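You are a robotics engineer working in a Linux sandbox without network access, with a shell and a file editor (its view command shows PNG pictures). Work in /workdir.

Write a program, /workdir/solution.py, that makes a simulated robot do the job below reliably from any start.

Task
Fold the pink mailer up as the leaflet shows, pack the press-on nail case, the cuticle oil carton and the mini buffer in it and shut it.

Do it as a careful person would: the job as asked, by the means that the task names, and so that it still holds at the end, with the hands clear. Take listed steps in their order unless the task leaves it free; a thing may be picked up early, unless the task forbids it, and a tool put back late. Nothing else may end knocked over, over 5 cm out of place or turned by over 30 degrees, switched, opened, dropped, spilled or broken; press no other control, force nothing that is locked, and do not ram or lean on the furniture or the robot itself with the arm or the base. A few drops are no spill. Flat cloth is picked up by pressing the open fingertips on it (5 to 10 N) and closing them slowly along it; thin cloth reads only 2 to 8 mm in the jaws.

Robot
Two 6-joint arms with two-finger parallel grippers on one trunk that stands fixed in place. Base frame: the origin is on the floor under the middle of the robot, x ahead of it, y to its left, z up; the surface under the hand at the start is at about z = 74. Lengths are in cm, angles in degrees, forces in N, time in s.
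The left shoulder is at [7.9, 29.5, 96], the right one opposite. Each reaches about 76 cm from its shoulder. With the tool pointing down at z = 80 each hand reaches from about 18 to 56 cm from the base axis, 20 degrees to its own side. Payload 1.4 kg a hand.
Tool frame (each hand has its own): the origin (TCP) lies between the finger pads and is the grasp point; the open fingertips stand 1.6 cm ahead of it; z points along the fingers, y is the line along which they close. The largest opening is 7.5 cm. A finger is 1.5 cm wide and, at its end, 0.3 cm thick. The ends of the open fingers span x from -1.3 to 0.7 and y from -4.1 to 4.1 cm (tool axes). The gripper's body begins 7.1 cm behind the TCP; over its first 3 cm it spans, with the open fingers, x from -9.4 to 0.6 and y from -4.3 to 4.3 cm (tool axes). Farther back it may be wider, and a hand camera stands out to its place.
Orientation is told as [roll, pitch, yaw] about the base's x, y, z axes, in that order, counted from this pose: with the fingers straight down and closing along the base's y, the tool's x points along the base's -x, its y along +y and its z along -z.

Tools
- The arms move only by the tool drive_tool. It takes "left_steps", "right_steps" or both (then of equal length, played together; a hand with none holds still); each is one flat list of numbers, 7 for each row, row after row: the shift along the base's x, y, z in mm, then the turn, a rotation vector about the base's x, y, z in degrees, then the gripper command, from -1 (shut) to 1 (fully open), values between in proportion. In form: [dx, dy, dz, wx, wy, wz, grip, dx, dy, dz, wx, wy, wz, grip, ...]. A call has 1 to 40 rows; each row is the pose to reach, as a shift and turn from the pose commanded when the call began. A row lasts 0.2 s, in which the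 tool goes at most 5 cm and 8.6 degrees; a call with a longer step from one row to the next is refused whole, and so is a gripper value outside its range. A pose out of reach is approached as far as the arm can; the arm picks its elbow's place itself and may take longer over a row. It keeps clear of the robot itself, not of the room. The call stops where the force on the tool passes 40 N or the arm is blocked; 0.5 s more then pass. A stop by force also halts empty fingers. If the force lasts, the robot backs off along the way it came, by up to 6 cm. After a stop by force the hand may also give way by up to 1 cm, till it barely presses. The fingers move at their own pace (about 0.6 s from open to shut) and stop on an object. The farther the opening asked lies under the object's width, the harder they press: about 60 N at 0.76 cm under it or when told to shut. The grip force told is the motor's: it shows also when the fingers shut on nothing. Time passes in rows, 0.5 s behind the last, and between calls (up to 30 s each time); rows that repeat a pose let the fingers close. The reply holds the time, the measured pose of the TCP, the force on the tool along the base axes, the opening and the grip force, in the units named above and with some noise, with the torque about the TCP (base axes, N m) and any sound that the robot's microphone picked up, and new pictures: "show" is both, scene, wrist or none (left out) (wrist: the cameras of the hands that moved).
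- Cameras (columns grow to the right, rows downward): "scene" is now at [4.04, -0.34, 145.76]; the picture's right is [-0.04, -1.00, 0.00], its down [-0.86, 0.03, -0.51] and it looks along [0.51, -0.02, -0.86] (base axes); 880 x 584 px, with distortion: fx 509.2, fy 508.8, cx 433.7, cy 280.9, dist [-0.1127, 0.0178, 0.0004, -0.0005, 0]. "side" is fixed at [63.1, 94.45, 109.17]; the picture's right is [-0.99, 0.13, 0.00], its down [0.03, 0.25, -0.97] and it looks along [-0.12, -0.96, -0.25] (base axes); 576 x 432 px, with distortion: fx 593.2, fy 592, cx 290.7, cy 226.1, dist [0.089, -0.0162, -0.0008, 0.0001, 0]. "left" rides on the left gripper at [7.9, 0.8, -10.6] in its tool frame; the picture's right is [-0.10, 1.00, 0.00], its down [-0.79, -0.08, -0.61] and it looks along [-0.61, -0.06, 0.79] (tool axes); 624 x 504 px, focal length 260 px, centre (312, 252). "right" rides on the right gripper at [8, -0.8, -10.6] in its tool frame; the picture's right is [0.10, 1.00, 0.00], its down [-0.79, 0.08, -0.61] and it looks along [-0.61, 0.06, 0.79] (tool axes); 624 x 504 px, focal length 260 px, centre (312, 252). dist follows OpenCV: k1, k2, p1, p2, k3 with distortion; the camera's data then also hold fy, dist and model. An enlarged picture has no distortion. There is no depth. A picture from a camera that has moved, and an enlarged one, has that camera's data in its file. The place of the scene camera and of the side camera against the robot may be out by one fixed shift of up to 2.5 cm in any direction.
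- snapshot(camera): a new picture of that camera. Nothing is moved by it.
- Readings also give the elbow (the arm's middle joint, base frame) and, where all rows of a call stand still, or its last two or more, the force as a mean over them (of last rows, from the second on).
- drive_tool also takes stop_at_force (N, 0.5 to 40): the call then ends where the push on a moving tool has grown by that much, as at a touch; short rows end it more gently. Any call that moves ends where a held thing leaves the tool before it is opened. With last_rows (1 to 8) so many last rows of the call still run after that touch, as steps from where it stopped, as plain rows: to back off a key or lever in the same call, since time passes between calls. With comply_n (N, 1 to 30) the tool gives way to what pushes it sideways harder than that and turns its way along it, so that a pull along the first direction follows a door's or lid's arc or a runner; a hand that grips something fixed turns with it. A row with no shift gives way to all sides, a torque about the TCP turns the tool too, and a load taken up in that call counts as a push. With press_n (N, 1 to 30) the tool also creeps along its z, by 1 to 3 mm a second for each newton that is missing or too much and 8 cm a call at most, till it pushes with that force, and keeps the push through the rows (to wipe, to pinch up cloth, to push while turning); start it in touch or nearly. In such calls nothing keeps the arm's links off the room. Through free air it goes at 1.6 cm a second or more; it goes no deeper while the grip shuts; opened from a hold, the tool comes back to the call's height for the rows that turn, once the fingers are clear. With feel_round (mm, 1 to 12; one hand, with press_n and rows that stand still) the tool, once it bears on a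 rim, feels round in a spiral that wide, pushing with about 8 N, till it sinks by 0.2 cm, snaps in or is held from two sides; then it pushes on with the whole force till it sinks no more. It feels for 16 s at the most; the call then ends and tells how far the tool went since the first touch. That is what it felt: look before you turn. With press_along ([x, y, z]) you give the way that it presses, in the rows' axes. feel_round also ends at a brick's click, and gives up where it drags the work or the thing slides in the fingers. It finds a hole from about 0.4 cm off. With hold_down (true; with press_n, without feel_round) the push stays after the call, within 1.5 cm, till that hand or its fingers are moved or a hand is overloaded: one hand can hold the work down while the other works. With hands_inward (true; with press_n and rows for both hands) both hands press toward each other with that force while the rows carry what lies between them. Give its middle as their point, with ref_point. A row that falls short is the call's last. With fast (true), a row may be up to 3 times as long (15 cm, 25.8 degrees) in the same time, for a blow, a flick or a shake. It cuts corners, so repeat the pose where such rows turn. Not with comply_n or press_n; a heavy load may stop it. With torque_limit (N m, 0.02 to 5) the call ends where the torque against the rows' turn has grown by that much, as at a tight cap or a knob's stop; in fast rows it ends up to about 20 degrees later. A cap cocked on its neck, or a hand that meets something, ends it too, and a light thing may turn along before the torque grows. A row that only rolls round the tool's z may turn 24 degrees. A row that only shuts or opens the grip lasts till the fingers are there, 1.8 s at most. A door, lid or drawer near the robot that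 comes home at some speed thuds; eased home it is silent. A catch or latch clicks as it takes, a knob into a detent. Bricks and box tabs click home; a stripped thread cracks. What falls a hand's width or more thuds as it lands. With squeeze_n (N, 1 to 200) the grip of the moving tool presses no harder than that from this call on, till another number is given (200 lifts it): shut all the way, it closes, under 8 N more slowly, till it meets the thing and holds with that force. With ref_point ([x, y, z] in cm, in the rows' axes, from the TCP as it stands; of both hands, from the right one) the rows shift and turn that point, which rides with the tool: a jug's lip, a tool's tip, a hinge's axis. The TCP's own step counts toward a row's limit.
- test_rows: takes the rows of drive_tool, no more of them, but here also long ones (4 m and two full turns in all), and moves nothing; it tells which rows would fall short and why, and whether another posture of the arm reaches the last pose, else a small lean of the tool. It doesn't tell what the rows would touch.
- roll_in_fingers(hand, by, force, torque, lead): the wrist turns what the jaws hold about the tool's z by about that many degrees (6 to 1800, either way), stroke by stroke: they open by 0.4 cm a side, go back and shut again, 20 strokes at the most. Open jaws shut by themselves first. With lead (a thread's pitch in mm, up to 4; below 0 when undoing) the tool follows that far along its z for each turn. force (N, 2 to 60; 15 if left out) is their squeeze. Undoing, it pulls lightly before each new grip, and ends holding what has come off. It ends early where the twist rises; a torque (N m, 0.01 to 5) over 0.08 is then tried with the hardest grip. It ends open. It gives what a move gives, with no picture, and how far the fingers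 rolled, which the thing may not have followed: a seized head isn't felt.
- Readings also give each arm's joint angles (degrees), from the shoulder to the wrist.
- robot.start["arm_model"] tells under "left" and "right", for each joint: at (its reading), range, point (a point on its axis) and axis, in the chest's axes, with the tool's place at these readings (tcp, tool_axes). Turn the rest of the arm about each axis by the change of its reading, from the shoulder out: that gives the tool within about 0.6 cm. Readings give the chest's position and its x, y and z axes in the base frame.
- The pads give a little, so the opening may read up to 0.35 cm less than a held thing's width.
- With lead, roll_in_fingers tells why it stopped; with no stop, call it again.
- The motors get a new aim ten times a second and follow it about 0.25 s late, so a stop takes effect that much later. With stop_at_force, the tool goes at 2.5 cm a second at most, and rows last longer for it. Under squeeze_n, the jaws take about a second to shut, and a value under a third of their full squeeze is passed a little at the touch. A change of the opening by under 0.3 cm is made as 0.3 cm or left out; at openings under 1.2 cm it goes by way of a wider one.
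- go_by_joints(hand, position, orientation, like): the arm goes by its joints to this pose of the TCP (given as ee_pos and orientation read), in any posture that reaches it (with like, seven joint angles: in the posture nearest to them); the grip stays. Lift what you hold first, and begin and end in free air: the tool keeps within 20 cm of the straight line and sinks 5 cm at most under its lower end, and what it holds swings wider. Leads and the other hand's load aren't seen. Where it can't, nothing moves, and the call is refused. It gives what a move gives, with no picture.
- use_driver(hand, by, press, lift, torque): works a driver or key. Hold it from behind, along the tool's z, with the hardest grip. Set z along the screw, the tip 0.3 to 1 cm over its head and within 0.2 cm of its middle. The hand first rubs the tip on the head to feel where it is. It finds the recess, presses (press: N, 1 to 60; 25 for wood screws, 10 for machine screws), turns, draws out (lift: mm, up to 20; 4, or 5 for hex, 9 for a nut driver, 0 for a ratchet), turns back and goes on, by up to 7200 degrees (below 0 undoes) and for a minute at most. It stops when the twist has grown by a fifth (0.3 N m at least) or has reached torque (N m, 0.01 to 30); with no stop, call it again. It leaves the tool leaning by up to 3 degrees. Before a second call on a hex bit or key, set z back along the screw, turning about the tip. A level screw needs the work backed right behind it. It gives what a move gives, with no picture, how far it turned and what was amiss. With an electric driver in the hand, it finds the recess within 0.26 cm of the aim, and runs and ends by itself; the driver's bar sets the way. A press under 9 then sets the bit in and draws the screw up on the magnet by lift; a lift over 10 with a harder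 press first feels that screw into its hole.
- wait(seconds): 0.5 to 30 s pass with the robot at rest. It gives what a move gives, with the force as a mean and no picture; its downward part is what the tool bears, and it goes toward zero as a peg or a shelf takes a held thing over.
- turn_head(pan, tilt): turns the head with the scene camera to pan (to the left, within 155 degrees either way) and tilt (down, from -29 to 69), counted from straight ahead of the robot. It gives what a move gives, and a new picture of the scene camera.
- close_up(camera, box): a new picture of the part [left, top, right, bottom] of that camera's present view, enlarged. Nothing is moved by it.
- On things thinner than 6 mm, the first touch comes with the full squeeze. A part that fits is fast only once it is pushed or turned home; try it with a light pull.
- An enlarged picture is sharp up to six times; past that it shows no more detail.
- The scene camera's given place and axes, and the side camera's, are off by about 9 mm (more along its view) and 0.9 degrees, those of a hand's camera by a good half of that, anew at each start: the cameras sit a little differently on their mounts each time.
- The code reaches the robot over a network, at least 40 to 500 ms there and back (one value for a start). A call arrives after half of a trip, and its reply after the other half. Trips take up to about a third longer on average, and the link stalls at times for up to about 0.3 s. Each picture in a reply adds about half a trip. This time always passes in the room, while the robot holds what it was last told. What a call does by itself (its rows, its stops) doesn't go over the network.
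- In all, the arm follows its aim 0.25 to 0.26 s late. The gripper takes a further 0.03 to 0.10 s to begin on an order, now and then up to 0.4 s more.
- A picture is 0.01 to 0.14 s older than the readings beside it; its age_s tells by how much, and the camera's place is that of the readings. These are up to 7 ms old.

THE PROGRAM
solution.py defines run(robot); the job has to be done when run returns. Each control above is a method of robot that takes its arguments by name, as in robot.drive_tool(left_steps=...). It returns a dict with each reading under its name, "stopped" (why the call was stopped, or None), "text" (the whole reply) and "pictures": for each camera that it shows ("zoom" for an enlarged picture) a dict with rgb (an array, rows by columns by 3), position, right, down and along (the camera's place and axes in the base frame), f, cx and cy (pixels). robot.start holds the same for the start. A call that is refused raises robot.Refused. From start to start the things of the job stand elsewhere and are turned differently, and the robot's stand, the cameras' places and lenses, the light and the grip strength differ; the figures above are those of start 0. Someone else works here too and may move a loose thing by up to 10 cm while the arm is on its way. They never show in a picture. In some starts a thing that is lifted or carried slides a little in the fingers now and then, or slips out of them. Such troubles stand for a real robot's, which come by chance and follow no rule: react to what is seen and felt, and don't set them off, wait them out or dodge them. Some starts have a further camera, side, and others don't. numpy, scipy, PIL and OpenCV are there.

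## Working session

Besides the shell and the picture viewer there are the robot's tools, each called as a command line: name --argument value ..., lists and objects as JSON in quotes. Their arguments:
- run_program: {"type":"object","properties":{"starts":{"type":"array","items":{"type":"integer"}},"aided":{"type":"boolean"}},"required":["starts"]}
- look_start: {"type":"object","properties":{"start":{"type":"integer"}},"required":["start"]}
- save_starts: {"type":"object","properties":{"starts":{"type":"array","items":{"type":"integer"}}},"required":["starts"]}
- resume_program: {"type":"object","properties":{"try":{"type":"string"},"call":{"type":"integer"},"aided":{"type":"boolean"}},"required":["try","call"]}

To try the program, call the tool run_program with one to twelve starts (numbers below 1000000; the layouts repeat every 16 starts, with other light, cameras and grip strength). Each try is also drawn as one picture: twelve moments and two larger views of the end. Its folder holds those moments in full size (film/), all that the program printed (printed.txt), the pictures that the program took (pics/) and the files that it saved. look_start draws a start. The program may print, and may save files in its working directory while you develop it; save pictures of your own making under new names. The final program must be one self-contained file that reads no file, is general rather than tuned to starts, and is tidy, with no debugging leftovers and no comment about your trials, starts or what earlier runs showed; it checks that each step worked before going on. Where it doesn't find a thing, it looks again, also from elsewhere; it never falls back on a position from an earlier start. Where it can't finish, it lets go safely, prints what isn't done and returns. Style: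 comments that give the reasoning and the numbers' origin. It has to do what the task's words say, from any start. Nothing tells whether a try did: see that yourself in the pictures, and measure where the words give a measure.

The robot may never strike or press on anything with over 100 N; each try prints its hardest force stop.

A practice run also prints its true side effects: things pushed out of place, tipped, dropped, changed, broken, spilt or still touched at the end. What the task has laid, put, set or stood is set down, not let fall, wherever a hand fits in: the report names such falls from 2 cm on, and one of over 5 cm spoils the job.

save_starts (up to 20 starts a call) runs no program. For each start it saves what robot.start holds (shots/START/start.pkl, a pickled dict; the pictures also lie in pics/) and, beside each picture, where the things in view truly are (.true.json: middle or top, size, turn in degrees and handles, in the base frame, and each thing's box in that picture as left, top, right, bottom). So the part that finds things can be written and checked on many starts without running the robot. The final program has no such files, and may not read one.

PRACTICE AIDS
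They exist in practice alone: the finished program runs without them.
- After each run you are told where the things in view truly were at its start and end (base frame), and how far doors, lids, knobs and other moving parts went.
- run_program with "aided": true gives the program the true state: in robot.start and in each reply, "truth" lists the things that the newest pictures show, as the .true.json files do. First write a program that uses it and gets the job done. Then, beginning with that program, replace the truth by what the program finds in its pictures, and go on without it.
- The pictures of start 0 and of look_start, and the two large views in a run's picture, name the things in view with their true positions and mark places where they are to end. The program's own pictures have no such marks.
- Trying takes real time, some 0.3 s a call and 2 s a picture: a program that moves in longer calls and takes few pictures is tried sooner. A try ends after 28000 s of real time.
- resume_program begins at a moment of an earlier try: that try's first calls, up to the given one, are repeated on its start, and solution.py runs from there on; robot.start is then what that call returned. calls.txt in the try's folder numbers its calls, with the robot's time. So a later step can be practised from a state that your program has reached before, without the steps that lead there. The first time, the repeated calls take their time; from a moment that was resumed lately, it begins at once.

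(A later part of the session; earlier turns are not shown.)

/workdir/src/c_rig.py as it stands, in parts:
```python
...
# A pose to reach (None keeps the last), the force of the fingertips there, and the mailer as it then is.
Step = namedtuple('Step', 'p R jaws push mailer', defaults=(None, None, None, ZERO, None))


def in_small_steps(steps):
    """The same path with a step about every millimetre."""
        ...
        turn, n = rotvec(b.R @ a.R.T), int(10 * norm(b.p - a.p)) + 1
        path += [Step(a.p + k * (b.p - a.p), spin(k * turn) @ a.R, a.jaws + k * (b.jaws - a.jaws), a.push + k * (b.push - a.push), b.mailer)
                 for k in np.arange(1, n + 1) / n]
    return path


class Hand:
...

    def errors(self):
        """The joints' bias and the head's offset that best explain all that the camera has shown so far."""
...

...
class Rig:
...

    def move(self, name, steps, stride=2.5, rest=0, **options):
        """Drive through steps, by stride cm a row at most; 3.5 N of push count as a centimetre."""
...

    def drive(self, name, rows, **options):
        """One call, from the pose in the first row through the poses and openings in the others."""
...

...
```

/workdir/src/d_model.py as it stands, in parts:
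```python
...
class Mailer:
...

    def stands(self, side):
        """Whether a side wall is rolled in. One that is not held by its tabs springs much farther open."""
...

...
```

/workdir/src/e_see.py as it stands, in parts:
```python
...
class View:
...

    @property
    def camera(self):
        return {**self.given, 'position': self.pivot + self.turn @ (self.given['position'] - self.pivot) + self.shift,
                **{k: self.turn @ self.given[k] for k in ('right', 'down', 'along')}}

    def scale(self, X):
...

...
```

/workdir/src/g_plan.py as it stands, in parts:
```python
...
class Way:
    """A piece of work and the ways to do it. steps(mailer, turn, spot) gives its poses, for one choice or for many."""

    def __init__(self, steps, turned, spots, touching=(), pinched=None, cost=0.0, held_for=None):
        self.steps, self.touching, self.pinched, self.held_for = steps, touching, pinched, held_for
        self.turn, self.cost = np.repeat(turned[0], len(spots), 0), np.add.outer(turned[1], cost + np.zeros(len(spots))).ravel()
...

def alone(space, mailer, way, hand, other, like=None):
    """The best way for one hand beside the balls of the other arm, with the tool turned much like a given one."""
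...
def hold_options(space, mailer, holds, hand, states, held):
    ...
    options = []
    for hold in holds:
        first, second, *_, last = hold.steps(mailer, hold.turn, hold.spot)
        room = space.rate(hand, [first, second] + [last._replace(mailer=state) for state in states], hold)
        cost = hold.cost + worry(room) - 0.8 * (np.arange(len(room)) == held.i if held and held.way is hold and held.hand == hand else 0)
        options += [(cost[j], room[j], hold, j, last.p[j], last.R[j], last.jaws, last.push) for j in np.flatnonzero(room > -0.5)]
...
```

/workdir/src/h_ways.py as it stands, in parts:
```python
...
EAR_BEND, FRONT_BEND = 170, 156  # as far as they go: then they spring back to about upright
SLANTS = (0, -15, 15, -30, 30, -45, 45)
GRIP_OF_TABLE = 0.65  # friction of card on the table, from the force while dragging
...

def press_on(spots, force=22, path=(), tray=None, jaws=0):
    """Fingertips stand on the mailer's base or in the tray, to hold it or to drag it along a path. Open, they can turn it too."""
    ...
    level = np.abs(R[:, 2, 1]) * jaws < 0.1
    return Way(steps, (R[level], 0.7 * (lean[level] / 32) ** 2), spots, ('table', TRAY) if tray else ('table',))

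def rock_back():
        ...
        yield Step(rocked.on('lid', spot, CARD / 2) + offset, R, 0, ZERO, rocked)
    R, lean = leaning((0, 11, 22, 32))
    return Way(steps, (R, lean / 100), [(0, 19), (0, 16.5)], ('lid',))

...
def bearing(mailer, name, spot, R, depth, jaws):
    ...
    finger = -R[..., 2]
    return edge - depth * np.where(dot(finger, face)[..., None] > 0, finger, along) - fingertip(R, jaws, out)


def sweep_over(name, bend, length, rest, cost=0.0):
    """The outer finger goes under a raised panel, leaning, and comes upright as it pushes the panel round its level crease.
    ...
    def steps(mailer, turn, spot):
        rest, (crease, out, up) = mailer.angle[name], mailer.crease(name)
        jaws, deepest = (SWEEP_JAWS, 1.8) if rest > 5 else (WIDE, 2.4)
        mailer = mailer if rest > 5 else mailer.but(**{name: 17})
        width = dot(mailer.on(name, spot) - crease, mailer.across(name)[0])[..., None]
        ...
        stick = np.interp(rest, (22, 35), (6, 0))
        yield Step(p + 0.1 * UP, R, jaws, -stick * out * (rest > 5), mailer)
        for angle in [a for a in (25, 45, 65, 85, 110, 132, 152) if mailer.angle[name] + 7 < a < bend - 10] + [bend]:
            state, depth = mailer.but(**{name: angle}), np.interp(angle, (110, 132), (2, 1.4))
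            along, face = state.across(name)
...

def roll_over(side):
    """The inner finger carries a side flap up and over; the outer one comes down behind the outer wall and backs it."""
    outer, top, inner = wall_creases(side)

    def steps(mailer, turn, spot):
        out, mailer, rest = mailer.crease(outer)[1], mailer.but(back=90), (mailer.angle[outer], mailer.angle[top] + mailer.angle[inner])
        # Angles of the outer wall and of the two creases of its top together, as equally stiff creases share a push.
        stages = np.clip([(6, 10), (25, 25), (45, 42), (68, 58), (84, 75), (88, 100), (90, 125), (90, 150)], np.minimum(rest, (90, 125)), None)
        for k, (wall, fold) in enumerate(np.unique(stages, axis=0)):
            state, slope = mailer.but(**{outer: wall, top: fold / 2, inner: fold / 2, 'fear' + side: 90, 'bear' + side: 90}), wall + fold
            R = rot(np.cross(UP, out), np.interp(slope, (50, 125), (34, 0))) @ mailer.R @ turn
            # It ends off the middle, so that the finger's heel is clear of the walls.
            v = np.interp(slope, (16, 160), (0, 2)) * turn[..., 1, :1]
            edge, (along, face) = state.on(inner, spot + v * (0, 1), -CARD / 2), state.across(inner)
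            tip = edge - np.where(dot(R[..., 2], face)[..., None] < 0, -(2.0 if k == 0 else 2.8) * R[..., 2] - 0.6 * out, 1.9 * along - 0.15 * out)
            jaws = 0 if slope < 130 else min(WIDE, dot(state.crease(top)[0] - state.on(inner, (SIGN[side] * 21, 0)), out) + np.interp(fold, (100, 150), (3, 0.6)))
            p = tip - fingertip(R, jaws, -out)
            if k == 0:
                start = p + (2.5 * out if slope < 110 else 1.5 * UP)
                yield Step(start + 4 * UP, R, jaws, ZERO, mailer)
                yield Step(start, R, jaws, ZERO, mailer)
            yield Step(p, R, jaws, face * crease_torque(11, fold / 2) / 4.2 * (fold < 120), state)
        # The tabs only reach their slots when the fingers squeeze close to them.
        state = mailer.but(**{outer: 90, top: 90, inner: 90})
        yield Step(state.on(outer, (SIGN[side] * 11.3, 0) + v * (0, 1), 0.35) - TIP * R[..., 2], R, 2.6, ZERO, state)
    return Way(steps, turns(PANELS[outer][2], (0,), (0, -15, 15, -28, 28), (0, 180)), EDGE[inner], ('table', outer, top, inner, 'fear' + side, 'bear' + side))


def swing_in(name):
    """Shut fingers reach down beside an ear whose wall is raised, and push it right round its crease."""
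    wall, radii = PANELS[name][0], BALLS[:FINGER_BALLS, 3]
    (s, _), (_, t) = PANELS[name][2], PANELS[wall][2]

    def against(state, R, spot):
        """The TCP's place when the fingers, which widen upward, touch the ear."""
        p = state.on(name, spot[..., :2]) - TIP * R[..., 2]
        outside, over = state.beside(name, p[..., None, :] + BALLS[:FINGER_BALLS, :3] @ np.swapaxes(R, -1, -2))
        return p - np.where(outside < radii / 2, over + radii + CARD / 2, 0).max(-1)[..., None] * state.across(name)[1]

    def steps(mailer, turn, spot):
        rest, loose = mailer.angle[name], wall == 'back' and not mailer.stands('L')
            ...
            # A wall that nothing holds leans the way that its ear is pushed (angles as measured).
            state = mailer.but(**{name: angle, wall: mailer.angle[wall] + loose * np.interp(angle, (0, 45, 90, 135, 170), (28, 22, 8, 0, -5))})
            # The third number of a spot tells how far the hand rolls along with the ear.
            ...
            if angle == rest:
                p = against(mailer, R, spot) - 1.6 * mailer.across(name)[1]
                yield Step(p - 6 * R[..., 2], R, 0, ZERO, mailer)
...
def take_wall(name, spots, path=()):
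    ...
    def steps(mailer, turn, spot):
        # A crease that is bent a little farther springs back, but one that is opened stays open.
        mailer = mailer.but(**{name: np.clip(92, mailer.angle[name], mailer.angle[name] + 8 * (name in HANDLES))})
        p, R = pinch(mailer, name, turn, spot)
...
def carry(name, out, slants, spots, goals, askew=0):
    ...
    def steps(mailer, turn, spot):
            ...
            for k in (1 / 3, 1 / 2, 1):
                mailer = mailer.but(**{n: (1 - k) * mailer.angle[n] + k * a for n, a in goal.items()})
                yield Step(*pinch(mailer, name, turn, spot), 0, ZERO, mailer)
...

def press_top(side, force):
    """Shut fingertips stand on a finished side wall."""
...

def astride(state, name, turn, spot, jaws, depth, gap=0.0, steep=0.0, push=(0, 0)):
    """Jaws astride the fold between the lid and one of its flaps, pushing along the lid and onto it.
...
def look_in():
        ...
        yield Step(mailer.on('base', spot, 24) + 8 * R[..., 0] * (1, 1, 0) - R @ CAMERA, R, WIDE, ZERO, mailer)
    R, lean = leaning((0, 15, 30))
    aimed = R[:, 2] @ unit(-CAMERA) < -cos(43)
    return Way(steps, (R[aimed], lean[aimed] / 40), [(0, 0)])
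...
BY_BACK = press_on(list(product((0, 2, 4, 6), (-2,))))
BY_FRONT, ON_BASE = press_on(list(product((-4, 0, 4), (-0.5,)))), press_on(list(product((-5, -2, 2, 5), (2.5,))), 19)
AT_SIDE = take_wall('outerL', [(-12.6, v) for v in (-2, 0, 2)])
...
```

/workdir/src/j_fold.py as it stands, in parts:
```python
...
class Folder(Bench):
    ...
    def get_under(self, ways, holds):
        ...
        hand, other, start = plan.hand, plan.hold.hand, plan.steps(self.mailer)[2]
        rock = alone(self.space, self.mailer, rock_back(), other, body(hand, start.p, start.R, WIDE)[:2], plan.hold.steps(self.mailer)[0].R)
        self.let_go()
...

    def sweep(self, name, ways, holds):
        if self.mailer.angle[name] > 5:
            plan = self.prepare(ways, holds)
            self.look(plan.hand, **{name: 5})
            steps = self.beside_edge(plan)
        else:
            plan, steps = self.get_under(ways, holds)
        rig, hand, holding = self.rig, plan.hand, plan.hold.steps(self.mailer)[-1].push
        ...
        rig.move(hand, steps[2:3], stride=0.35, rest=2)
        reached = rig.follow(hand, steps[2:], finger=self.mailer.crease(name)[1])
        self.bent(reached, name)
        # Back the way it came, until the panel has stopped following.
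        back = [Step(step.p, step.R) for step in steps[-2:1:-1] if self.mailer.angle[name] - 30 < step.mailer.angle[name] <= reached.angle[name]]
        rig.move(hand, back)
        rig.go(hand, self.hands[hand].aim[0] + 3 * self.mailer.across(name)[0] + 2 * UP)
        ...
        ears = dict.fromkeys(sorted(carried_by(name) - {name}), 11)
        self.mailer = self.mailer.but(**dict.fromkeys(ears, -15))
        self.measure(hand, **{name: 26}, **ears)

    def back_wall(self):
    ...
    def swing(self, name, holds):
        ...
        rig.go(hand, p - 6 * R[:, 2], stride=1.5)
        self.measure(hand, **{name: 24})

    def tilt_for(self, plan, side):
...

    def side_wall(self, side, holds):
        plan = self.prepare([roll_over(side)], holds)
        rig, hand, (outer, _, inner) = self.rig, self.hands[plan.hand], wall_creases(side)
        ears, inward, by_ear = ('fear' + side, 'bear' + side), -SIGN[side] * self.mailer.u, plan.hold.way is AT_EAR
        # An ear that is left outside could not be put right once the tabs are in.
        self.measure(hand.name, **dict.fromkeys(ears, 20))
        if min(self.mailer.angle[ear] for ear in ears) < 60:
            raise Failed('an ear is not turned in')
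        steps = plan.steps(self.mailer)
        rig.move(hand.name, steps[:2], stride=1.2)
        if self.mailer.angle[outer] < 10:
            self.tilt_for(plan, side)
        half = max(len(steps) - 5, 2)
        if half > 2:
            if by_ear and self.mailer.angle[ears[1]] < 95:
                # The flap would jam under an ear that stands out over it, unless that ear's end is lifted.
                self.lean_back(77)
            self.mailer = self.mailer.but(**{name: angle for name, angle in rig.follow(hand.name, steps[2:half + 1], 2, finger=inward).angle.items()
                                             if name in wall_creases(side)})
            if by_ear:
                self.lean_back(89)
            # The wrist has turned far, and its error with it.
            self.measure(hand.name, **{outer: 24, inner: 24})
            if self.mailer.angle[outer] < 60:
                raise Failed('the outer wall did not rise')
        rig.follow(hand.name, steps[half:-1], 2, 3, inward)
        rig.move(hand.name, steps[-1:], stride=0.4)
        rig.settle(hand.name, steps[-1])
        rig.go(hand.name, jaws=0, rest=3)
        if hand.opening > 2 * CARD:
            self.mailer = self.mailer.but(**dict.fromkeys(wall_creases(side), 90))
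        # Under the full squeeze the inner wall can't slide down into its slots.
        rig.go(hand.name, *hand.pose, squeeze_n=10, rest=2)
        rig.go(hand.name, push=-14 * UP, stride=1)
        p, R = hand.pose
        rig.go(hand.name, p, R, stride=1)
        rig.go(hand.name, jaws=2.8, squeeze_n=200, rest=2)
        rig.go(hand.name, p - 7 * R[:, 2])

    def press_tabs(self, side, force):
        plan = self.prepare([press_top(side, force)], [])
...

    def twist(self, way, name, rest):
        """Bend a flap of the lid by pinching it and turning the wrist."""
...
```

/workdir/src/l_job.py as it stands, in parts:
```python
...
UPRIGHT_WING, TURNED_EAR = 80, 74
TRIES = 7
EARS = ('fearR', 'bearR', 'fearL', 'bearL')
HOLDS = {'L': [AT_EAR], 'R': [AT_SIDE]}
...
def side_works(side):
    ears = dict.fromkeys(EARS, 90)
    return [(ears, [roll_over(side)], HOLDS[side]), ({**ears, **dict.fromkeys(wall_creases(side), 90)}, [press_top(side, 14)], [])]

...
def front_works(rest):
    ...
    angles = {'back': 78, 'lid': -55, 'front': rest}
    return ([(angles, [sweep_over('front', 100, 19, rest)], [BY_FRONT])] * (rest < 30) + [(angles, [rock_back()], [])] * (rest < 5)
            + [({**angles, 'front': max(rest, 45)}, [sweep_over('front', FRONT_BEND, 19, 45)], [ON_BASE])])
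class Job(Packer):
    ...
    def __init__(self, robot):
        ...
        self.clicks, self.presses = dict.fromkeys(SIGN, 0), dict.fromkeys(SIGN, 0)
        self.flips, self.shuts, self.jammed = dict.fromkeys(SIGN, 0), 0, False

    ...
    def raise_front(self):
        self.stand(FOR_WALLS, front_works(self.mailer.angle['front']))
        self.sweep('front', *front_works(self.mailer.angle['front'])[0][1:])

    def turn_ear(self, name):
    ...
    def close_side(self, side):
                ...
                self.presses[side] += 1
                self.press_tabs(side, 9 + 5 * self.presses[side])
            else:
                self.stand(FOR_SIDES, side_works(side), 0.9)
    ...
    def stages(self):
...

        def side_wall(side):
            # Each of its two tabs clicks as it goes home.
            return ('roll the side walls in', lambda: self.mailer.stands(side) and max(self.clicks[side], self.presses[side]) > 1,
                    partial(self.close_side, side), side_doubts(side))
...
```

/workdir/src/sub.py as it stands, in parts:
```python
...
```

```bash
cd /workdir/src
cat > t.py <<'E'
from sub import *
sub('c_rig.py','''        path += [Step(a.p + k * (b.p - a.p), spin(k * turn) @ a.R, a.jaws + k * (b.jaws - a.jaws), a.push + k * (b.push - a.push), b.mailer)
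                 for k in np.arange(1, n + 1) / n]''','''        path += [Step(a.p + k * (b.p - a.p), spin(k * turn) @ a.R, a.jaws + k * (b.jaws - a.jaws), a.push + k * (b.push - a.push),
                      a.mailer.toward(b.mailer.angle, k)) for k in np.arange(1, n + 1) / n]''')
sub('d_model.py','''    def stands(self, side):''','''    def toward(self, angles, share):
        return self.but(**{name: self.angle[name] + share * (angle - self.angle[name]) for name, angle in angles.items()})

    def stands(self, side):''')
sub('h_ways.py','''mailer = mailer.but(**{n: (1 - k) * mailer.angle[n] + k * a for n, a in goal.items()})''','''mailer = mailer.toward(goal, k)''')
cut('c_rig.py','    def move(self','    def drive(','''    def rows(self, hand, steps, stride):
        """Rows through steps, by stride cm a row at most; 3.5 N of push count as a centimetre."""
        rows = [Row(*hand.commanded(), hand.jaws, hand.state, 0)]
        for number, step in enumerate(steps):
            (p, R), push = hand.aim, hand.push
            shift, turn = (ZERO if step.p is None else step.p - p), (ZERO if step.R is None else rotvec(step.R @ R.T))
            hand.jaws = hand.jaws if step.jaws is None else step.jaws
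            n = int(max(norm(shift + (step.push - push) / 3.5) / stride, norm(turn) / 7) - 1e-3) + 1
            for k in np.arange(1, n + 1) / n:
                (a, Ra), (b, Rb) = rows[-1][:2], hand.command(p + shift * k, spin(turn * k) @ R, push + (step.push - push) * k)
                w = rotvec(Rb @ Ra.T)
                parts = int(max(norm(b - a) / 4.9, norm(w) / 8.5)) + 1
                rows += [Row(a + (b - a) * j, spin(w * j) @ Ra, hand.jaws, hand.state, number) for j in np.arange(1, parts + 1) / parts]
        return rows

    def move(self, name, steps, stride=2.5, rest=0, **options):
        hand = self.hands[name]
        rows = self.rows(hand, steps, stride)
        rows += rows[-1:] * rest
        for first in range(0, len(rows) - 1, 40):
            reply = self.drive(name, rows[first:first + 41], **options)
            short = re.search(r'out of reach.*?\\(row (\\d+): (.*?);', reply['text'])
            if reply['stopped']:
                hand.resume()
                # Card that open jaws lean on counts as held, and the robot stops when it gives way. That is no harm.
                left = re.search(r'row (\\d+).*held thing left', reply['stopped'])
                if left and hand.jaws > 0:
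                    return self.move(name, steps[rows[first + int(left[1])].step:], stride, rest, **options)
                raise Failed(f"the {name} hand stopped: {reply['stopped']}")
            if short:
                p, R, _, (hand.joints, hand.heading, hand.push), _ = rows[first + int(short[1]) - 1]
                if 'meet' in short[2]:
                    # Right at the robot's guard the next move might be refused too.
                    away = vec(2, 0, 0) if 'body' in short[2] else vec(0, -2 * MIRROR[name], 0)
                    self.drive(name, [(p, R), (p + away, R, hand.jaws)])
                    hand.joints = hand.joints + ik(name, p + away, R)[0] - ik(name, p, R)[0]
                raise OutOfReach(f'the {name} hand fell short: {short[2]}')

''')
sub('c_rig.py','''ZERO, None))
''','''ZERO, None))
# A pose as it is commanded, the hand's state with it, and the number of the step that it leads to.
Row = namedtuple('Row', 'p R jaws state step')
''')
sub('c_rig.py','''    def errors(self):''','''    @property
    def state(self):
        return self.joints, self.heading, self.push

    def errors(self):''')
# sweep
sub('h_ways.py','''    return edge - depth * np.where(dot(finger, face)[..., None] > 0, finger, along) - fingertip(R, jaws, out)''',
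'''    return edge - np.where(dot(finger, face)[..., None] > 0, depth * finger, depth * along - corner_drop(R)) - fingertip(R, jaws, out)''')
sub('h_ways.py','''            state, depth = mailer.but(**{name: angle}), np.interp(angle, (110, 132), (2, 1.4))''','''            state, depth = mailer.but(**{name: angle}), np.interp(angle, (45, 85), (2, 1.3))''')
sub('h_ways.py','''        # A crease that is bent a little farther springs back, but one that is opened stays open.
        mailer = mailer.but(**{name: np.clip(92, mailer.angle[name], mailer.angle[name] + 8 * (name in HANDLES))})''',
'''        # A crease springs back from a few degrees. The front wall's ears would jam on the base if it leant inward.
        mailer = mailer.but(**{name: mailer.angle[name] + np.clip(86 - mailer.angle[name], -6, 8) * (name in HANDLES)})''')
cut('h_ways.py','def roll_over','def swing_in','''def roll_over(side):
    """The inner finger carries a side flap up and over; the outer one comes down behind the outer wall and backs it."""
    outer, top, inner = creases = wall_creases(side)

    def poses(mailer, turn, spot):
        out, rest = mailer.crease(outer)[1], vec([mailer.angle[name] for name in creases])
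        # It ends off the middle, so that the finger's heel is clear of the walls.
        aside, sprung = 2 * turn[..., 1, :1] * (0, 1), rest[1] + rest[2] > 85

        def turned(lean):
            return rot(np.cross(UP, out), lean) @ mailer.R @ turn

        def backing(state, R, jaws, height, push):
            tip = state.on(outer, (SIGN[side] * (9.82 + height), 0) + aside, -CARD / 2)
            return Step(tip - fingertip(R, jaws, out), R, jaws, push, state)
        # A wall that has sprung open again is first set upright by the outer finger.
        for wall in np.linspace(rest[0], 90, 4) if sprung else ():
            state = mailer.but(**{outer: wall})
            yield backing(state, turned(min(34, 102 - wall)), 5.4, 4.5, (wall - rest[0]) / 12 * state.across(outer)[1])
        stages = [stage for stage in ROLL if sum(stage[1:]) > rest[1] + rest[2] + 4]
        for angles in [rest] * (rest[0] > 10 and not sprung) + stages:
            state = mailer.but(**dict(zip(creases, np.maximum(angles, (rest[0], 0, 0)))))
            slope, fold = sum(state.angle[name] for name in creases), sum(angles[1:])
            R, (along, face) = turned(np.interp(slope, (50, 125), (34, 0))), state.across(inner)
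            edge = state.on(inner, spot + np.interp(slope, (16, 160), (0, 1)) * aside, -CARD / 2)
            # The finger draws toward the free edge, for a push the other way would bend the inner crease alone.
            depth = np.interp(slope, (16, 50, 160, 240), (2, 2.8, 2.6, 1.6))
            tip = edge - np.where(dot(R[..., 2], face)[..., None] < 0, -depth * R[..., 2] - 0.6 * out, depth * along - 0.15 * out)
            jaws = 0 if slope < 130 else min(WIDE, dot(state.crease(top)[0] - state.on(inner, (SIGN[side] * 21, 0)), out) + np.interp(fold, (100, 150), (3, 0.6)))
            yield Step(tip - fingertip(R, jaws, -out), R, jaws, face * crease_torque(11, fold / 2) / 4.2 * (fold < 120), state)
        # The tabs only reach their slots when the fingers squeeze close to them.
        yield backing(mailer.but(**dict.fromkeys(creases, 90)), turned(0), 2.6, 1.7, -8 * UP)

    def steps(mailer, turn, spot):
        mailer = mailer.but(back=90)
        first, *others = poses(mailer.but(**{'fear' + side: 90, 'bear' + side: 90}), turn, spot)
        start = first.p + (2.5 * mailer.crease(outer)[1] if first.jaws == 0 else UP - mailer.across(outer)[1])
        yield from [Step(start + rise * UP, first.R, first.jaws, ZERO, mailer) for rise in (4, 0)] + [first] + others
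    return Way(steps, turns(PANELS[outer][2], (0,), (0, -15, 15, -28, 28), (0, 180)), EDGE[inner], ('table', *creases, 'fear' + side, 'bear' + side))


''')
sub('h_ways.py','''SLANTS = (0''','''# The angles of a side wall's three creases as it is rolled in. The middle one gives way first, up to its end at 99.
ROLL = ((6, 7, 3), (26, 18, 7), (48, 30, 10), (72, 43, 12), (88, 58, 13), (89, 86, 13), (90, 99, 27), (90, 99, 52))
SLANTS = (0''')
sub('h_ways.py','''        return p - np.where(outside < radii / 2, over + radii + CARD / 2, 0).max(-1)[..., None] * state.across(name)[1]''',
'''        level = state.across(name)[1] * (1, 1, 0)
        return p - (gap + np.where(outside < radii / 2, over + radii + CARD / 2, 0).max(-1)[..., None]) * level / dot(level, level)''')
sub('h_ways.py','''    def against(state, R, spot):
        """The TCP's place when the fingers, which widen upward, touch the ear."""''','''    def against(state, R, spot, gap=0.0):
        """The TCP's place when the fingers, which widen upward, are at a gap from the ear."""''')
sub('h_ways.py','''p = against(mailer, R, spot) - 1.6 * mailer.across(name)[1]''','''p = against(mailer, R, spot, 1.4)''')
sub('h_ways.py','''wall: mailer.angle[wall] + loose''','''wall: min(mailer.angle[wall], 90) + loose''')
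cut('h_ways.py','def press_top','def astride','''def press_top(side, u, force):
    """Shut fingertips stand across the ridge of a finished side wall."""
    def steps(mailer, turn, spot):
        R = mailer.R @ turn
        p = mailer.on('base', spot, 6.3 + CARD / 2) - R[..., 2] * TIP + corner_drop(R)
        yield Step(p + 3 * UP, R, 0, ZERO, mailer)
        yield Step(p + UP, R, 0, ZERO, mailer)
        yield Step(p, R, 0, -force * UP, mailer)
    return Way(steps, turns((0, 1), (0, -15, 15, -30, 30), (0, -8, 8), (0, 180, 30, -30, 150, 210, 55, -55, 125, 235)), [(SIGN[side] * u, 0)],
               [layer + side for layer in ('outer', 'top', 'inner', 'fear', 'bear', 'wing')])


''')
E
python3 t.py; grep -n 'def corner_drop' -A6 b_arm.py; grep -n 'def fingertip' -A6 b_arm.py; grep -n 'def with_angles' -A14 e_see.py; grep -n 'def doubts' -A10 e_see.py;  W=120 ./tt 124_start5 520 540
```

```text
117:def corner_drop(R):
118-    """How far the lower corner of a leaning finger's 1.2 cm wide end lies under its middle."""
119-    return 0.6 * np.abs(R[..., 2, 0])[..., None] * UP
120-
121-
112:def fingertip(R, opening, toward):
113-    """From the TCP to the end of the gripping face of the finger that is farther toward a direction."""
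114-    return R[..., 2] * TIP + R[..., 1] * (np.sign(dot(R[..., 1], toward)) * opening / 2)[..., None]
115-
116-
117-def corner_drop(R):
118-    """How far the lower corner of a leaning finger's 1.2 cm wide end lies under its middle."""
186:def with_angles(mailer, angles):
187-    """The two creases of a side wall's narrow top bend alike."""
188-    return mailer.but(**{twin: angle for name, angle in angles for twin in (name, name.replace('inner', 'top'))})
189-
190-
191-def scan(views, mailer, **creases):
192-    """Try one or two creases at all angles that they may have, for a bend that failed leaves them far from the expected ones."""
193-    def merit(state):
194-        return (sum(agreement(view, state, 0.15 * len(creases) ** 2) for view in views)
195-                - sum(abs(state.angle[name] - mailer.angle[name]) / spread for name, spread in creases.items()))
196-    choices = product(*(likely_angles(mailer, name, spread, 4 * len(creases)) for name, spread in creases.items()))
197-    return max((with_angles(mailer, zip(creases, choice)) for choice in choices), key=merit)
198-
199-
200-def doubts(mailer, spread, **creases):
200:def doubts(mailer, spread, **creases):
201-    """How unsure the creases are: some by name, and all that are neither flat nor held square, for these shift in handling."""
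202-    return {**{name: spread for name, angle in mailer.angle.items() if angle % 90 and not name.startswith('top')}, **creases}
203-
204-
205-def refine(views, mailer, **creases):
206-    """Scan the creases: first those in doubt that hang on each other together, then each by itself."""
207-    for pair in (('back', 'lid'), ('lid', 'tuck'), ('outerL', 'innerL'), ('outerR', 'innerR')):
208-        if all(name in creases for name in pair):
209-            mailer = scan(views, mailer, **{name: creases[name] for name in pair})
210-            mailer = fit(views[-1], mailer, reach=1, **dict.fromkeys(pair, 5))[0]
520 r [9.5 0.1 9.5] lag[-0.1 -0.1 0.2] F[-0 1 4] o0.0
522 r [9.7 -0.5 7.5] lag[-0.2 0.4 0.3] F[-1 -1 2] o0.0
523 r [9.1 0.4 7.8] lag[0.2 -0 0.2] F[1 -5 0] o0.0
524 r [9.6 0 7.7] lag[0.1 -0 0.3] F[-4 5 -2] o0.0
525 r [9.7 -0.1 7.7] lag[0 0.1 0.2] F[-5 5 -2] o0.0
526 r [9.7 -0.2 7] lag[-0.1 0.2 -0.1] p[0 0 -6] F[0 -1 12] o0.0
527 r [9.8 -0.2 7] lag[-0.2 0.3 -0] p[0 0 -14] F[1 -4 21] o0.0
528 r [9.3 0.1 9.7] lag[0.2 -0.1 0.1] F[-0 -1 -2] o0.0
529 r [38.6 4.6 37.5] lag[0.2 0.2 -0] F[-1 1 -3] o7.5
532 r [9.6 0 9.5] lag[-0.1 -0 0.2] F[1 1 1] o0.0
534 r [9.7 -0.5 7.4] lag[-0.2 0.5 0.3] F[-0 1 2] o0.0
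535 r [9.2 0.1 7.6] lag[0.1 0.3 0.5] F[2 -4 -1] o0.0
536 r [9.7 -0.2 7.6] lag[-0.1 0.5 0.6] F[-2 1 -4] o0.0
537 r [9.8 -0.3 7.7] lag[-0.2 0.6 0.5] F[-2 1 -3] o0.0
538 r [9.6 -0.1 7.1] lag[-0.1 0.4 0.1] p[0 0 -6] F[0 -3 11] o0.0
539 r [9.8 -0.2 7] lag[-0.3 0.5 0.2] p[0 0 -19] F[-1 -0 25] o0.0
540 r [9.2 0 9.8] lag[0.2 -0 0] F[1 1 -3] o0.0
```

```bash
cd /workdir/src; cat > t.py <<'E'
from sub import *
sub('h_ways.py','''        stages = [stage for stage in ROLL if sum(stage[1:]) > rest[1] + rest[2] + 4]
        for angles in [rest] * (rest[0] > 10 and not sprung) + stages:''','''        stages = [stage for stage in ROLL[1:] if sum(stage[1:]) > min(rest[1] + rest[2] + 4, 150)]
        for angles in [np.maximum(ROLL[0], rest)] * (not sprung) + stages:''')
cut('j_fold.py','    def side_wall','    def twist','''    def side_wall(self, side, holds):
        plan = self.prepare([roll_over(side)], holds)
        rig, hand, (outer, top, inner) = self.rig, self.hands[plan.hand], wall_creases(side)
        ears, inward, by_ear = ('fear' + side, 'bear' + side), -SIGN[side] * self.mailer.u, plan.hold.way is AT_EAR
        # An ear that is left outside could not be put right once the tabs are in.
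        self.measure(hand.name, **dict.fromkeys(ears, 20))
        if min(self.mailer.angle[ear] for ear in ears) < 60:
            raise Failed('an ear is not turned in')
        start, steps = self.mailer, plan.steps(self.mailer)
        rig.move(hand.name, steps[:2], stride=1.2)
        if start.angle[outer] < 10:
            self.tilt_for(plan, side)
        half = next(k for k, step in enumerate(steps) if k > 1 and step.mailer.angle[outer] > 87)
        if half > 2:
            if by_ear and start.angle[ears[1]] < 95:
                # The flap would jam under an ear that stands out over it, unless that ear's end is lifted.
                self.lean_back(77)
            reached = rig.follow(hand.name, steps[2:half + 1], 2, finger=inward)
            self.mailer = self.mailer.but(**{name: reached.angle[name] for name in (outer, top, inner)})
            if by_ear:
                self.lean_back(90)
            # The wrist has turned far, and its error with it.
            self.measure(hand.name, **{outer: 24, inner: 24})
            if self.mailer.angle[outer] < 60:
                raise Failed('the outer wall did not rise')
            steps = plan.steps(start.moved(self.mailer.centre, self.mailer.yaw))
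        rig.follow(hand.name, steps[half:-1], 2, 3, inward)
        rig.move(hand.name, steps[-1:], stride=0.5)
        p, R = hand.pose
        rig.go(hand.name, p - (hand.opening - 3 * CARD) / 2 * inward, R, 0, -4 * UP, rest=3)
        if hand.opening > 2 * CARD:
            self.mailer = self.mailer.but(**dict.fromkeys(wall_creases(side), 90))
        self.seat_tabs(hand)

    def seat_tabs(self, hand):
        """The full squeeze takes the tabs past their slots. They find them as it eases and the fingers slide down."""
        p, R = hand.pose
        with suppress(Failed):
            for squeeze in (10, 6, 3.5, 2):
                self.rig.go(hand.name, p, R, push=-(15 - squeeze / 2) * UP, squeeze_n=squeeze, stride=1, rest=2)
        p, R = hand.pose
        self.rig.go(hand.name, p, R, 2.8, squeeze_n=200, rest=2)
        self.rig.go(hand.name, p - 8 * R[:, 2])

    def squeeze_wall(self, side):
        plan = self.prepare([take_wall('outer' + side, [(SIGN[side] * 11.9, v) for v in (-2, 2)])], [])
        self.look(plan.hand)
        self.grip(plan, 'outer' + side)
        self.seat_tabs(self.hands[plan.hand])

    def press_tabs(self, side, u, force):
        plan = self.prepare([press_top(side, u, force)], [])
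        hand = self.hands[plan.hand]
        self.look(hand.name)
        steps = plan.steps(self.mailer)
        self.rig.move(hand.name, steps[1:2])
        self.rig.settle(hand.name, steps[1], within=0.12, tries=3)
        self.touch_down(hand.name, Step(), steps[2]._replace(p=hand.aim[0] - UP, R=None))
        self.rig.move(hand.name, steps[1::-1])

''')
sub('j_fold.py','''reached = rig.follow(hand, steps[2:], finger=self.mailer.crease(name)[1])''','''reached = rig.follow(hand, steps[2:], most=most, finger=self.mailer.crease(name)[1])''')
sub('j_fold.py','''    def sweep(self, name, ways, holds):
''','''    def sweep(self, name, ways, holds, most=4.5):
        """Gives the angle to which the panel was bent."""
''')
sub('j_fold.py','''self.mailer.angle[name] - 30 < step.mailer.angle[name] <= reached.angle[name]]
        rig.move(hand, back)''','''self.mailer.angle[name] - 20 < step.mailer.angle[name] <= reached.angle[name]]
        rig.move(hand, back)''')
sub('j_fold.py','''        self.mailer = self.mailer.but(**dict.fromkeys(ears, -15))
        self.measure(hand, **{name: 26}, **ears)
''','''        self.mailer = self.mailer.but(**{ear: min(self.mailer.angle[ear], np.interp(reached.angle[name], (140, 160), (0, -36))) for ear in ears})
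        self.measure(hand, **{name: 26}, **ears)
        return reached.angle[name]
''')
sub('j_fold.py','''        self.measure(hand, **{name: 24})
''','''        expected = self.mailer.angle[name]
        self.measure(hand, **{name: 24})
        # An ear that has stuck on the base will spring back yet.
        self.mailer = self.mailer.but(**{name: min(self.mailer.angle[name], expected + 20)})
''')
sub('l_job.py','[press_top(side, 14)]','[press_top(side, RIDGE, 14)]')
sub('l_job.py','''TRIES = 7
''','''FRONT_ENOUGH = 149  # after less the front wall leans out, and its ears then stand too high for the side walls to roll over them
RIDGE = 9.2         # where the top of a side wall is highest until its tabs are home
TRIES = 7
''')
sub('l_job.py','''        self.sweep('front', *front_works(self.mailer.angle['front'])[0][1:])
''','''        upright = self.mailer.angle['front'] >= 30
        bend = self.sweep('front', *front_works(self.mailer.angle['front'])[0][1:], most=9 if upright else 4.5)
        self.front_bends += [bend] * upright

    def front_stands(self):
        return self.mailer.angle['front'] > 66 and (max(self.front_bends, default=0) > FRONT_ENOUGH or len(self.front_bends) > 2)
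''')
sub('l_job.py',"bent('front', 70)","self.front_stands")
sub('l_job.py',"self.flips, self.shuts, self.jammed = dict.fromkeys(SIGN, 0), 0, False","self.flips, self.front_bends, self.shuts, self.jammed = dict.fromkeys(SIGN, 0), [], 0, False")
sub('l_job.py','''                self.press_tabs(side, 9 + 5 * self.presses[side])
''','''                if self.presses[side] > 1:
                    self.squeeze_wall(side)
                self.press_tabs(side, RIDGE + (0.3, 0, -0.3)[self.presses[side] % 3], min(12 + 4 * self.presses[side], HARDEST))
''')
sub('l_job.py',"max(self.clicks[side], self.presses[side]) > 1","(self.clicks[side] > 1 or self.presses[side] > 2)")
E
python3 t.py; ./lg 124_start8 113 170; ./lg 124_start10 108 226
```

```text
113 measure l 0.6 wingL~90/90 {wingL=90}
== 113 raise the back wall 521s
117 look r 0.2 wingR~94/90 
121 grip wingR 0.22
127 stock {x=39.3 y=-20.4 yaw=-89}
127 PLAN z_fold 0.4 r| l
135 look r 0.2 wingR~94/90 
139 grip wingR 0.22
140-150 follow back 140/144 lid -116/-120 wingR 80/81 [2.7 4.6 10.9] {back=144 lid=-120 bearR=-19 wingR=81 bearL=-19}
159 stock back~67/67 lid~-60/-60 {back=67 lid=-60 bearR=-6 wingR=90 bearL=-6}
== 159 raise the front wall 1056s
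159 PLAN sweep_over 1.4 r| l
Trying to raise the front wall: the left hand found no free way.
161 stock front~0/1 fearR~0/0 fearL~0/0 
== 161 raise the front wall 1088s
161 PLAN sweep_over 1.4 r| l
Trying to raise the front wall: the left hand found no free way.
163 stock front~0/1 fearR~0/0 fearL~0/0 
== 163 raise the front wall 1132s
163 PLAN sweep_over 1.4 r| l
Trying to raise the front wall: the left hand found no free way.
165 stock front~0/1 fearR~0/0 fearL~0/0 
== 165 raise the front wall 1157s
167 look r 0.2 wingR~90/90 
170 grip wingR 0.22
108 measure l 0.5 wingL~96/95 {wingL=95}
== 108 raise the back wall 514s
112 look r 0.6 wingL~97/95 
116 grip wingL 0.21
122 stock {x=30.3 y=-14.0 yaw=-139}
124 look r 0.3 wingL~96/95 
128 grip wingL 0.21
134 stock 
Trying to raise the back wall: the hands have no room.
136 stock back~0/0 lid~0/-0 wingR~85/93 
== 136 raise the back wall 781s
138 look r 0.3 wingR~89/93 
142 grip wingR 0.21
148 stock {x=40.0 y=-17.9 yaw=-90}
148 PLAN z_fold 0.3 r| l
155 look r 0.6 wingR~93/93 
159 grip wingR 0.21
160-170 follow back 140/142 lid -116/-118 wingR 80/83 [2.2 3.1 11] {back=142 lid=-118 bearR=-15 wingR=83 bearL=-15}
179 stock back~68/68 lid~-62/-62 {back=68 lid=-62 bearR=-2 wingR=93 bearL=-2}
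== 179 raise the front wall 1137s
179 PLAN sweep_over 1.3 r| l
Trying to raise the front wall: the left hand found no free way.
181 stock front~0/1 fearR~0/0 fearL~0/0 
== 181 raise the front wall 1180s
181 PLAN sweep_over 1.3 r| l
Trying to raise the front wall: the left hand found no free way.
183 stock front~0/1 fearR~9/0 fearL~0/0 
== 183 raise the front wall 1215s
185 look r 0.4 fearR~9/0 wingR~96/93 
188 grip wingR 0.21
194 stock fearR~9/0 {back=63 lid=-59 x=32.7 y=-17.1 yaw=-139}
194 PLAN sweep_over 1.0 l| r
196 look r 0.2 back~66/63 lid~-60/-59 fearR~9/0 
198 look l 0.6 fearR~9/0 
213-219 follow front 45/26 [-2.3 -19.2 0.8] {front=26 back=60 lid=-65}
224 measure l 0.3 front~12/10 fearR~-15/0 fearL~0/0 {front=10}
== 224 raise the front wall 1417s
224 PLAN sweep_over 0.5 l| r
226 look l 0.1 front~12/10 fearR~-15/0 
```

```bash
cd /workdir/src; cat > t.py <<'E'
from lib import *
for run,n in (('124_start8',159),('124_start10',179)):
    j=state(run,n); M,S=j.mailer,j.space; print(M.pose)
    w=front_works(0); plan=choose(S,M,*w[0][1:]); hand,other,start=plan.hand,plan.hold.hand,plan.steps(M)[2]
    rock=alone(S,M,rock_back(),other,body(hand,start.p,start.R,WIDE)[:2],plan.hold.steps(M)[0].R); print(hand,rock.room)
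    why(S,M,rock_back(),2)
    t=time.time(); b=best_stand(S,M,FOR_WALLS,w); print(b[0],b[1].pose,time.time()-t)
E
python3 t.py; W=130 ./tt 124_start10 198 223; ./lg 124_start10 224 260; ./lg 124_start4 148 232
```

```text
[ 39.49 -20.39 -89.53]
right -2.542122171519111
   l 599 z [ 0.4  0.4 -0.8] x [ 0.8 -0.5  0.1] [ 0.  16.5] reach -2.5@2 wingL -1.2@2[-6  1 -5.] lid 4.0@2[-6  3 -8.]
   l 583 z [ 0.4  0.4 -0.8] x [-0.1  0.9  0.4] [ 0.  16.5] J6 -3.1@2 back 1.3@2[-3 -0 -1.] wingL 3.2@1[-1 -3 -8.]
   r 427 z [-0.   0.5 -0.8] x [-0.  -0.8 -0.5] [ 0.  16.5] table 4.5@2[ 0 -0  1.] back 6.5@2[ 0 -1 -3.] wingL 6.6@1[-3  3 -8.]
   r 235 z [ 0.   0.4 -0.9] x [-0.  -0.9 -0.4] [ 0.  16.5] table 4.5@2[ 0 -0  1.] wingL 6.4@1[-3  3 -8.] wingR 6.6@1[-3 -3 -8.]
0.8327096360328188 [ 40. -18. -90.] 16.68105411529541
[ 40.07 -18.1  -90.56]
right -0.9652575071921661
   l 585 z [ 0.4  0.4 -0.8] x [-0.5  0.8  0.1] [ 0.  16.5] reach -1.0@2 back 2.3@2[-3 -0 -1.] wingL 4.2@1[-1 -3 -8.]
   l 599 z [ 0.4  0.4 -0.8] x [ 0.8 -0.5  0.1] [ 0.  16.5] wingL -1.9@2[-6  1 -5.] reach -1.1@2 back 4.0@2[-6  3 -8.]
   r 427 z [ 0.   0.5 -0.8] x [-0.  -0.8 -0.5] [ 0.  16.5] table 4.6@2[ 0 -0  1.] wingL 6.2@1[-3  3 -8.] back 6.5@2[ 0  1 -3.]
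   r 235 z [-0.   0.4 -0.9] x [-0.  -0.9 -0.4] [ 0.  16.5] table 4.6@2[ 0 -0  1.] wingL 6.0@1[-3  3 -8.] wingR 6.3@1[-3 -3 -8.]
0.8467648822204943 [ 40. -15. -90.] 15.895909309387207
199 l [-3.6 -10.4 3.1] lag[0.1 0.5 0.2] F[-1 0 3] o7.47
200 l [-3.8 -10.6 1.8] lag[0.3 0.7 0] p[0 0 -4] F[-2 -2 12] o7.44
201 l [-3.9 -10.5 1.7] lag[0.3 0.6 0.2] F[-2 -1 -1] o7.47
202 r [-0.1 13 9.5] lag[0.1 -0.1 0] F[-2 -0 3] o0.0
203 r [-0.1 14 4.3] lag[0.1 0.3 0] F[4 -6 2] o0.0
204 r [0.2 14.2 4.4] lag[-0.1 0.3 -0.1] F[4 -6 -0] o0.0
205 l [-3.7 -8 2] lag[0.2 0.2 -0] F[-0 1 3] o7.47
206 l [-3.5 -7.9 2] lag[0.1 0.2 -0.1] F[0 -7 3] o7.47
207 r [0.3 12.7 9.1] lag[-0.3 0.2 0.4] F[0 0 -4] o0.0
208 r [4 -0.5 4.7] lag[-0 -0 -0.2] F[-2 3 -2] o0.0
209 r [4.7 -1 1.5] lag[-0.6 0.4 0] F[2 2 3] o0.0
210 r [4.1 -0.6 0.8] lag[-0.1 0.1 -0.3] p[0 0 -6] F[2 2 15] o0.0
211 r [4.4 -0.6 0.6] lag[-0.4 0.1 -0] p[0 0 -22] F[1 2 28] o0.0
211 r [4.4 -0.6 0.6] lag[-0.4 0.1 -0] p[0 0 -22] F[1 2 28] o0.0
212 r [4.4 -0.7 0.6] lag[-0.4 0.2 -0.1] p[0 -2 -20] F[4 6 28] o0.0
213 l [-3.6 -8 1.9] lag[0 0.1 0.1] F[-2 6 -2] o7.47
214 l [-4 -8.3 2] lag[0.4 0.7 0.7] p[-0 6 -1] F[1 -9 -6] o6.3
215 l [-3.9 -8.4 2.3] lag[0.4 0.7 0.6] p[1 7 -0] F[1 -13 -2] o6.06
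216 l [-3.8 -8.4 2.4] lag[0.3 0.8 0.7] p[1 8 -1] F[-1 -17 0] o5.73
217 l [-3.9 -8.4 2.5] lag[0.3 0.9 0.8] p[2 9 -1] F[-2 -17 -0] o5.49
218 l [-3.9 -8.2 2.9] lag[0.4 0.8 0.5] p[3 11 -0] F[-2 -19 1] o5.28
220 l [-3.6 -9.4 1.2] lag[0.1 1.5 0.7] F[-2 2 7] o5.22
221 l [-3.8 -10.4 5.2] lag[0.3 -0.3 -0.3] F[0 5 -2] o5.19
222 r [4.2 -0.5 0.7] lag[-0.2 0 -0.1] p[0 0 -17] F[3 2 24] o0.0
224 measure l 0.3 front~12/10 fearR~-15/0 fearL~0/0 {front=10}
== 224 raise the front wall 1417s
224 PLAN sweep_over 0.5 l| r
226 look l 0.1 front~12/10 fearR~-15/0 
231-236 follow front 25/12 [-2 -17.1 2.9] {front=12}
241 measure l 0.4 front~0/8 fearR~-15/0 fearL~-10/0 {front=8}
257 stock front~0/8 fearR~-14/0 
Not done: raise the front wall, turn the ears in, roll the side walls in, pack the press-on nail case, pack the cuticle oil carton, pack the mini buff
148 stock back~67/64 lid~-54/-51 {back=64 lid=-51 bearR=-2 wingR=91 bearL=-2}
== 148 raise the front wall 658s
148 PLAN sweep_over 1.0 l| r
151 look r 0.3 back~68/64 lid~-53/-51 
170-176 follow front 45/24 [-1.5 -13.9 -2.8] {front=24 back=59 lid=-55}
181 measure l 0.0 front~19/9 back~66/59 fearR~-15/0 fearL~-15/0 {front=9}
Trying to raise the front wall: the left hand does not see the mailer where it was.
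199 stock front~0/9 fearR~0/0 fearL~0/0 
== 199 raise the front wall 806s
199 PLAN sweep_over 0.7 l| r
202 look r 0.7 front~0/9 back~64/59 lid~-57/-55 
204 look l 1.1 front~0/9 
220-227 follow front 100/88 [-0.8 -15.5 0] {front=88 back=56 yaw=-132}
232 measure l 0.5 front~43/44 fearR~0/0 fearL~0/0 {front=44}
== 232 raise the front wall 904s
232 PLAN sweep_over 1.5 l| r
```

```bash
cd /workdir/src; cat > t.py <<'E'
from sub import *
sub('g_plan.py','''    def __init__(self, steps, turned, spots, touching=(), pinched=None, cost=0.0, held_for=None):
        self.steps, self.touching, self.pinched, self.held_for = steps, touching, pinched, held_for''','''    def __init__(self, steps, turned, spots, touching=(), pinched=None, cost=0.0, held_for=None, after=None):
        self.steps, self.touching, self.pinched, self.held_for, self.after = steps, touching, pinched, held_for, after''')
sub('g_plan.py','''gives its poses, for one choice or for many."""''','''gives its poses, for one choice or for many.

    held_for is the number of steps that need the other hand's hold, and after is a way that the same hand takes first.
    """''')
sub('g_plan.py','''    for hold in holds:
''','''    for hold in holds:
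        if hold.after and alone(space, mailer, hold.after, hand).room < 0.5:
            continue
''')
sub('g_plan.py','way, hand, other, like=None','way, hand, other=None, like=None')
sub('h_ways.py','tray=None, jaws=0):','tray=None, jaws=0, after=None):')
sub('h_ways.py',"if tray else ('table',))","if tray else ('table',), after=after)")
sub('h_ways.py','''R, lean = leaning((0, 11, 22, 32))
    return Way(steps, (R, lean / 100)''','''R, lean = leaning((0, 15, 30))
    return Way(steps, (R, lean / 100)''')
sub('h_ways.py','''BY_FRONT, ON_BASE = press_on(list(product((-4, 0, 4), (-0.5,)))), press_on(list(product((-5, -2, 2, 5), (2.5,))), 19)''',
'''BY_FRONT, AFTER_ROCKING = (press_on(list(product((-4, 0, 4), (-0.5,))), after=way) for way in (None, rock_back()))
ON_BASE = press_on(list(product((-5, -2, 2, 5), (2.5,))), 19)''')
sub('h_ways.py','''        rest, (crease, out, up) = mailer.angle[name], mailer.crease(name)
        jaws, deepest = (SWEEP_JAWS, 1.8) if rest > 5 else (WIDE, 2.4)
        mailer = mailer if rest > 5 else mailer.but(**{name: 17})''','''        rest, (crease, out, up) = mailer.angle[name], mailer.crease(name)
        jaws, deepest, mailer = (WIDE, 2.4, mailer.but(**{name: ROCK + 1})) if rocked else (SWEEP_JAWS, 1.8, mailer)''')
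sub('h_ways.py','-stick * out * (rest > 5)','-stick * out * (not rocked)')
sub('h_ways.py','def sweep_over(name, bend, length, rest, cost=0.0):','def sweep_over(name, bend, length, rest, cost=0.0, rocked=False):')
sub('j_fold.py',"rock = alone(self.space, self.mailer, rock_back(), other,","rock = alone(self.space, self.mailer, plan.hold.way.after, other,")
sub('j_fold.py','''        if self.mailer.angle[name] > 5:
            plan = self.prepare(ways, holds)
            self.look(plan.hand, **{name: 5})
            steps = self.beside_edge(plan)
        else:
            plan, steps = self.get_under(ways, holds)''','''        if AFTER_ROCKING in holds:
            plan, steps = self.get_under(ways, holds)
        else:
            plan = self.prepare(ways, holds)
            self.look(plan.hand, **{name: 5})
            steps = self.beside_edge(plan)''')
sub('l_job.py','''    return ([(angles, [sweep_over('front', 100, 19, rest)], [BY_FRONT])] * (rest < 30) + [(angles, [rock_back()], [])] * (rest < 5)''',
'''    return ([(angles, [sweep_over('front', 100, 19, rest, rocked=rest < ROCK)], [AFTER_ROCKING if rest < ROCK else BY_FRONT])] * (rest < 30)''')
sub('l_job.py','most=9 if upright else 4.5','most=9')
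E
python3 t.py; ./lg 124_start11 0 200 | cut -c1-200; python3 /workdir/dev/mont.py 2 700 ../runs/124_start11/pics/$(ls ../runs/124_start11/pics | grep scene | sed -n 2p) ../runs/124_start11/pics/$(ls ../runs/124_start11/pics | grep scene | tail -n 1)
```

```text
== 0 find the mailer 0s
3 stock {x=28.8 y=-9.6 yaw=-161}
== 3 bend the wings 10s
5 look r 3.5 
13 stock {x=28.1 y=-6.5}
23 stock {x=26.0}
33 stock 
43 stock {x=28.6 y=-8.2 yaw=-170}
53 stock {y=-7.4}
63 stock 
63 PLAN flip_up 2.0 r| l
78 measure r 0.4 wingL~19/20 {wingL=20}
Trying to bend the wings: the hands have no room.
94 stock wingR~0/0 wingL~17/20 
== 94 bend the wings 588s
104 stock {x=31.0 y=-6.1}
114 stock {x=31.9 y=-3.6 yaw=-180}
124 stock {yaw=178}
134 stock {yaw=175}
134 PLAN sweep_over 0.9 r| l
Trying to bend the wings: the right hand found no free way.
148 stock wingR~0/0 wingL~19/20 
== 148 bend the wings 1034s
148 PLAN sweep_over 1.0 r| l
Trying to bend the wings: the right hand found no free way.
162 stock wingR~9/0 wingL~19/20 
== 162 bend the wings 1145s
162 PLAN sweep_over 1.1 r| l
164 look l 0.3 wingR~9/0 
Trying to bend the wings: the right hand found no free way.
176 stock wingR~0/0 wingL~19/20 
178 stock 
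Not done: bend the wings, raise the back wall, raise the front wall, turn the ears in, roll the side walls in, pack the press-on nail case, pack the c
```

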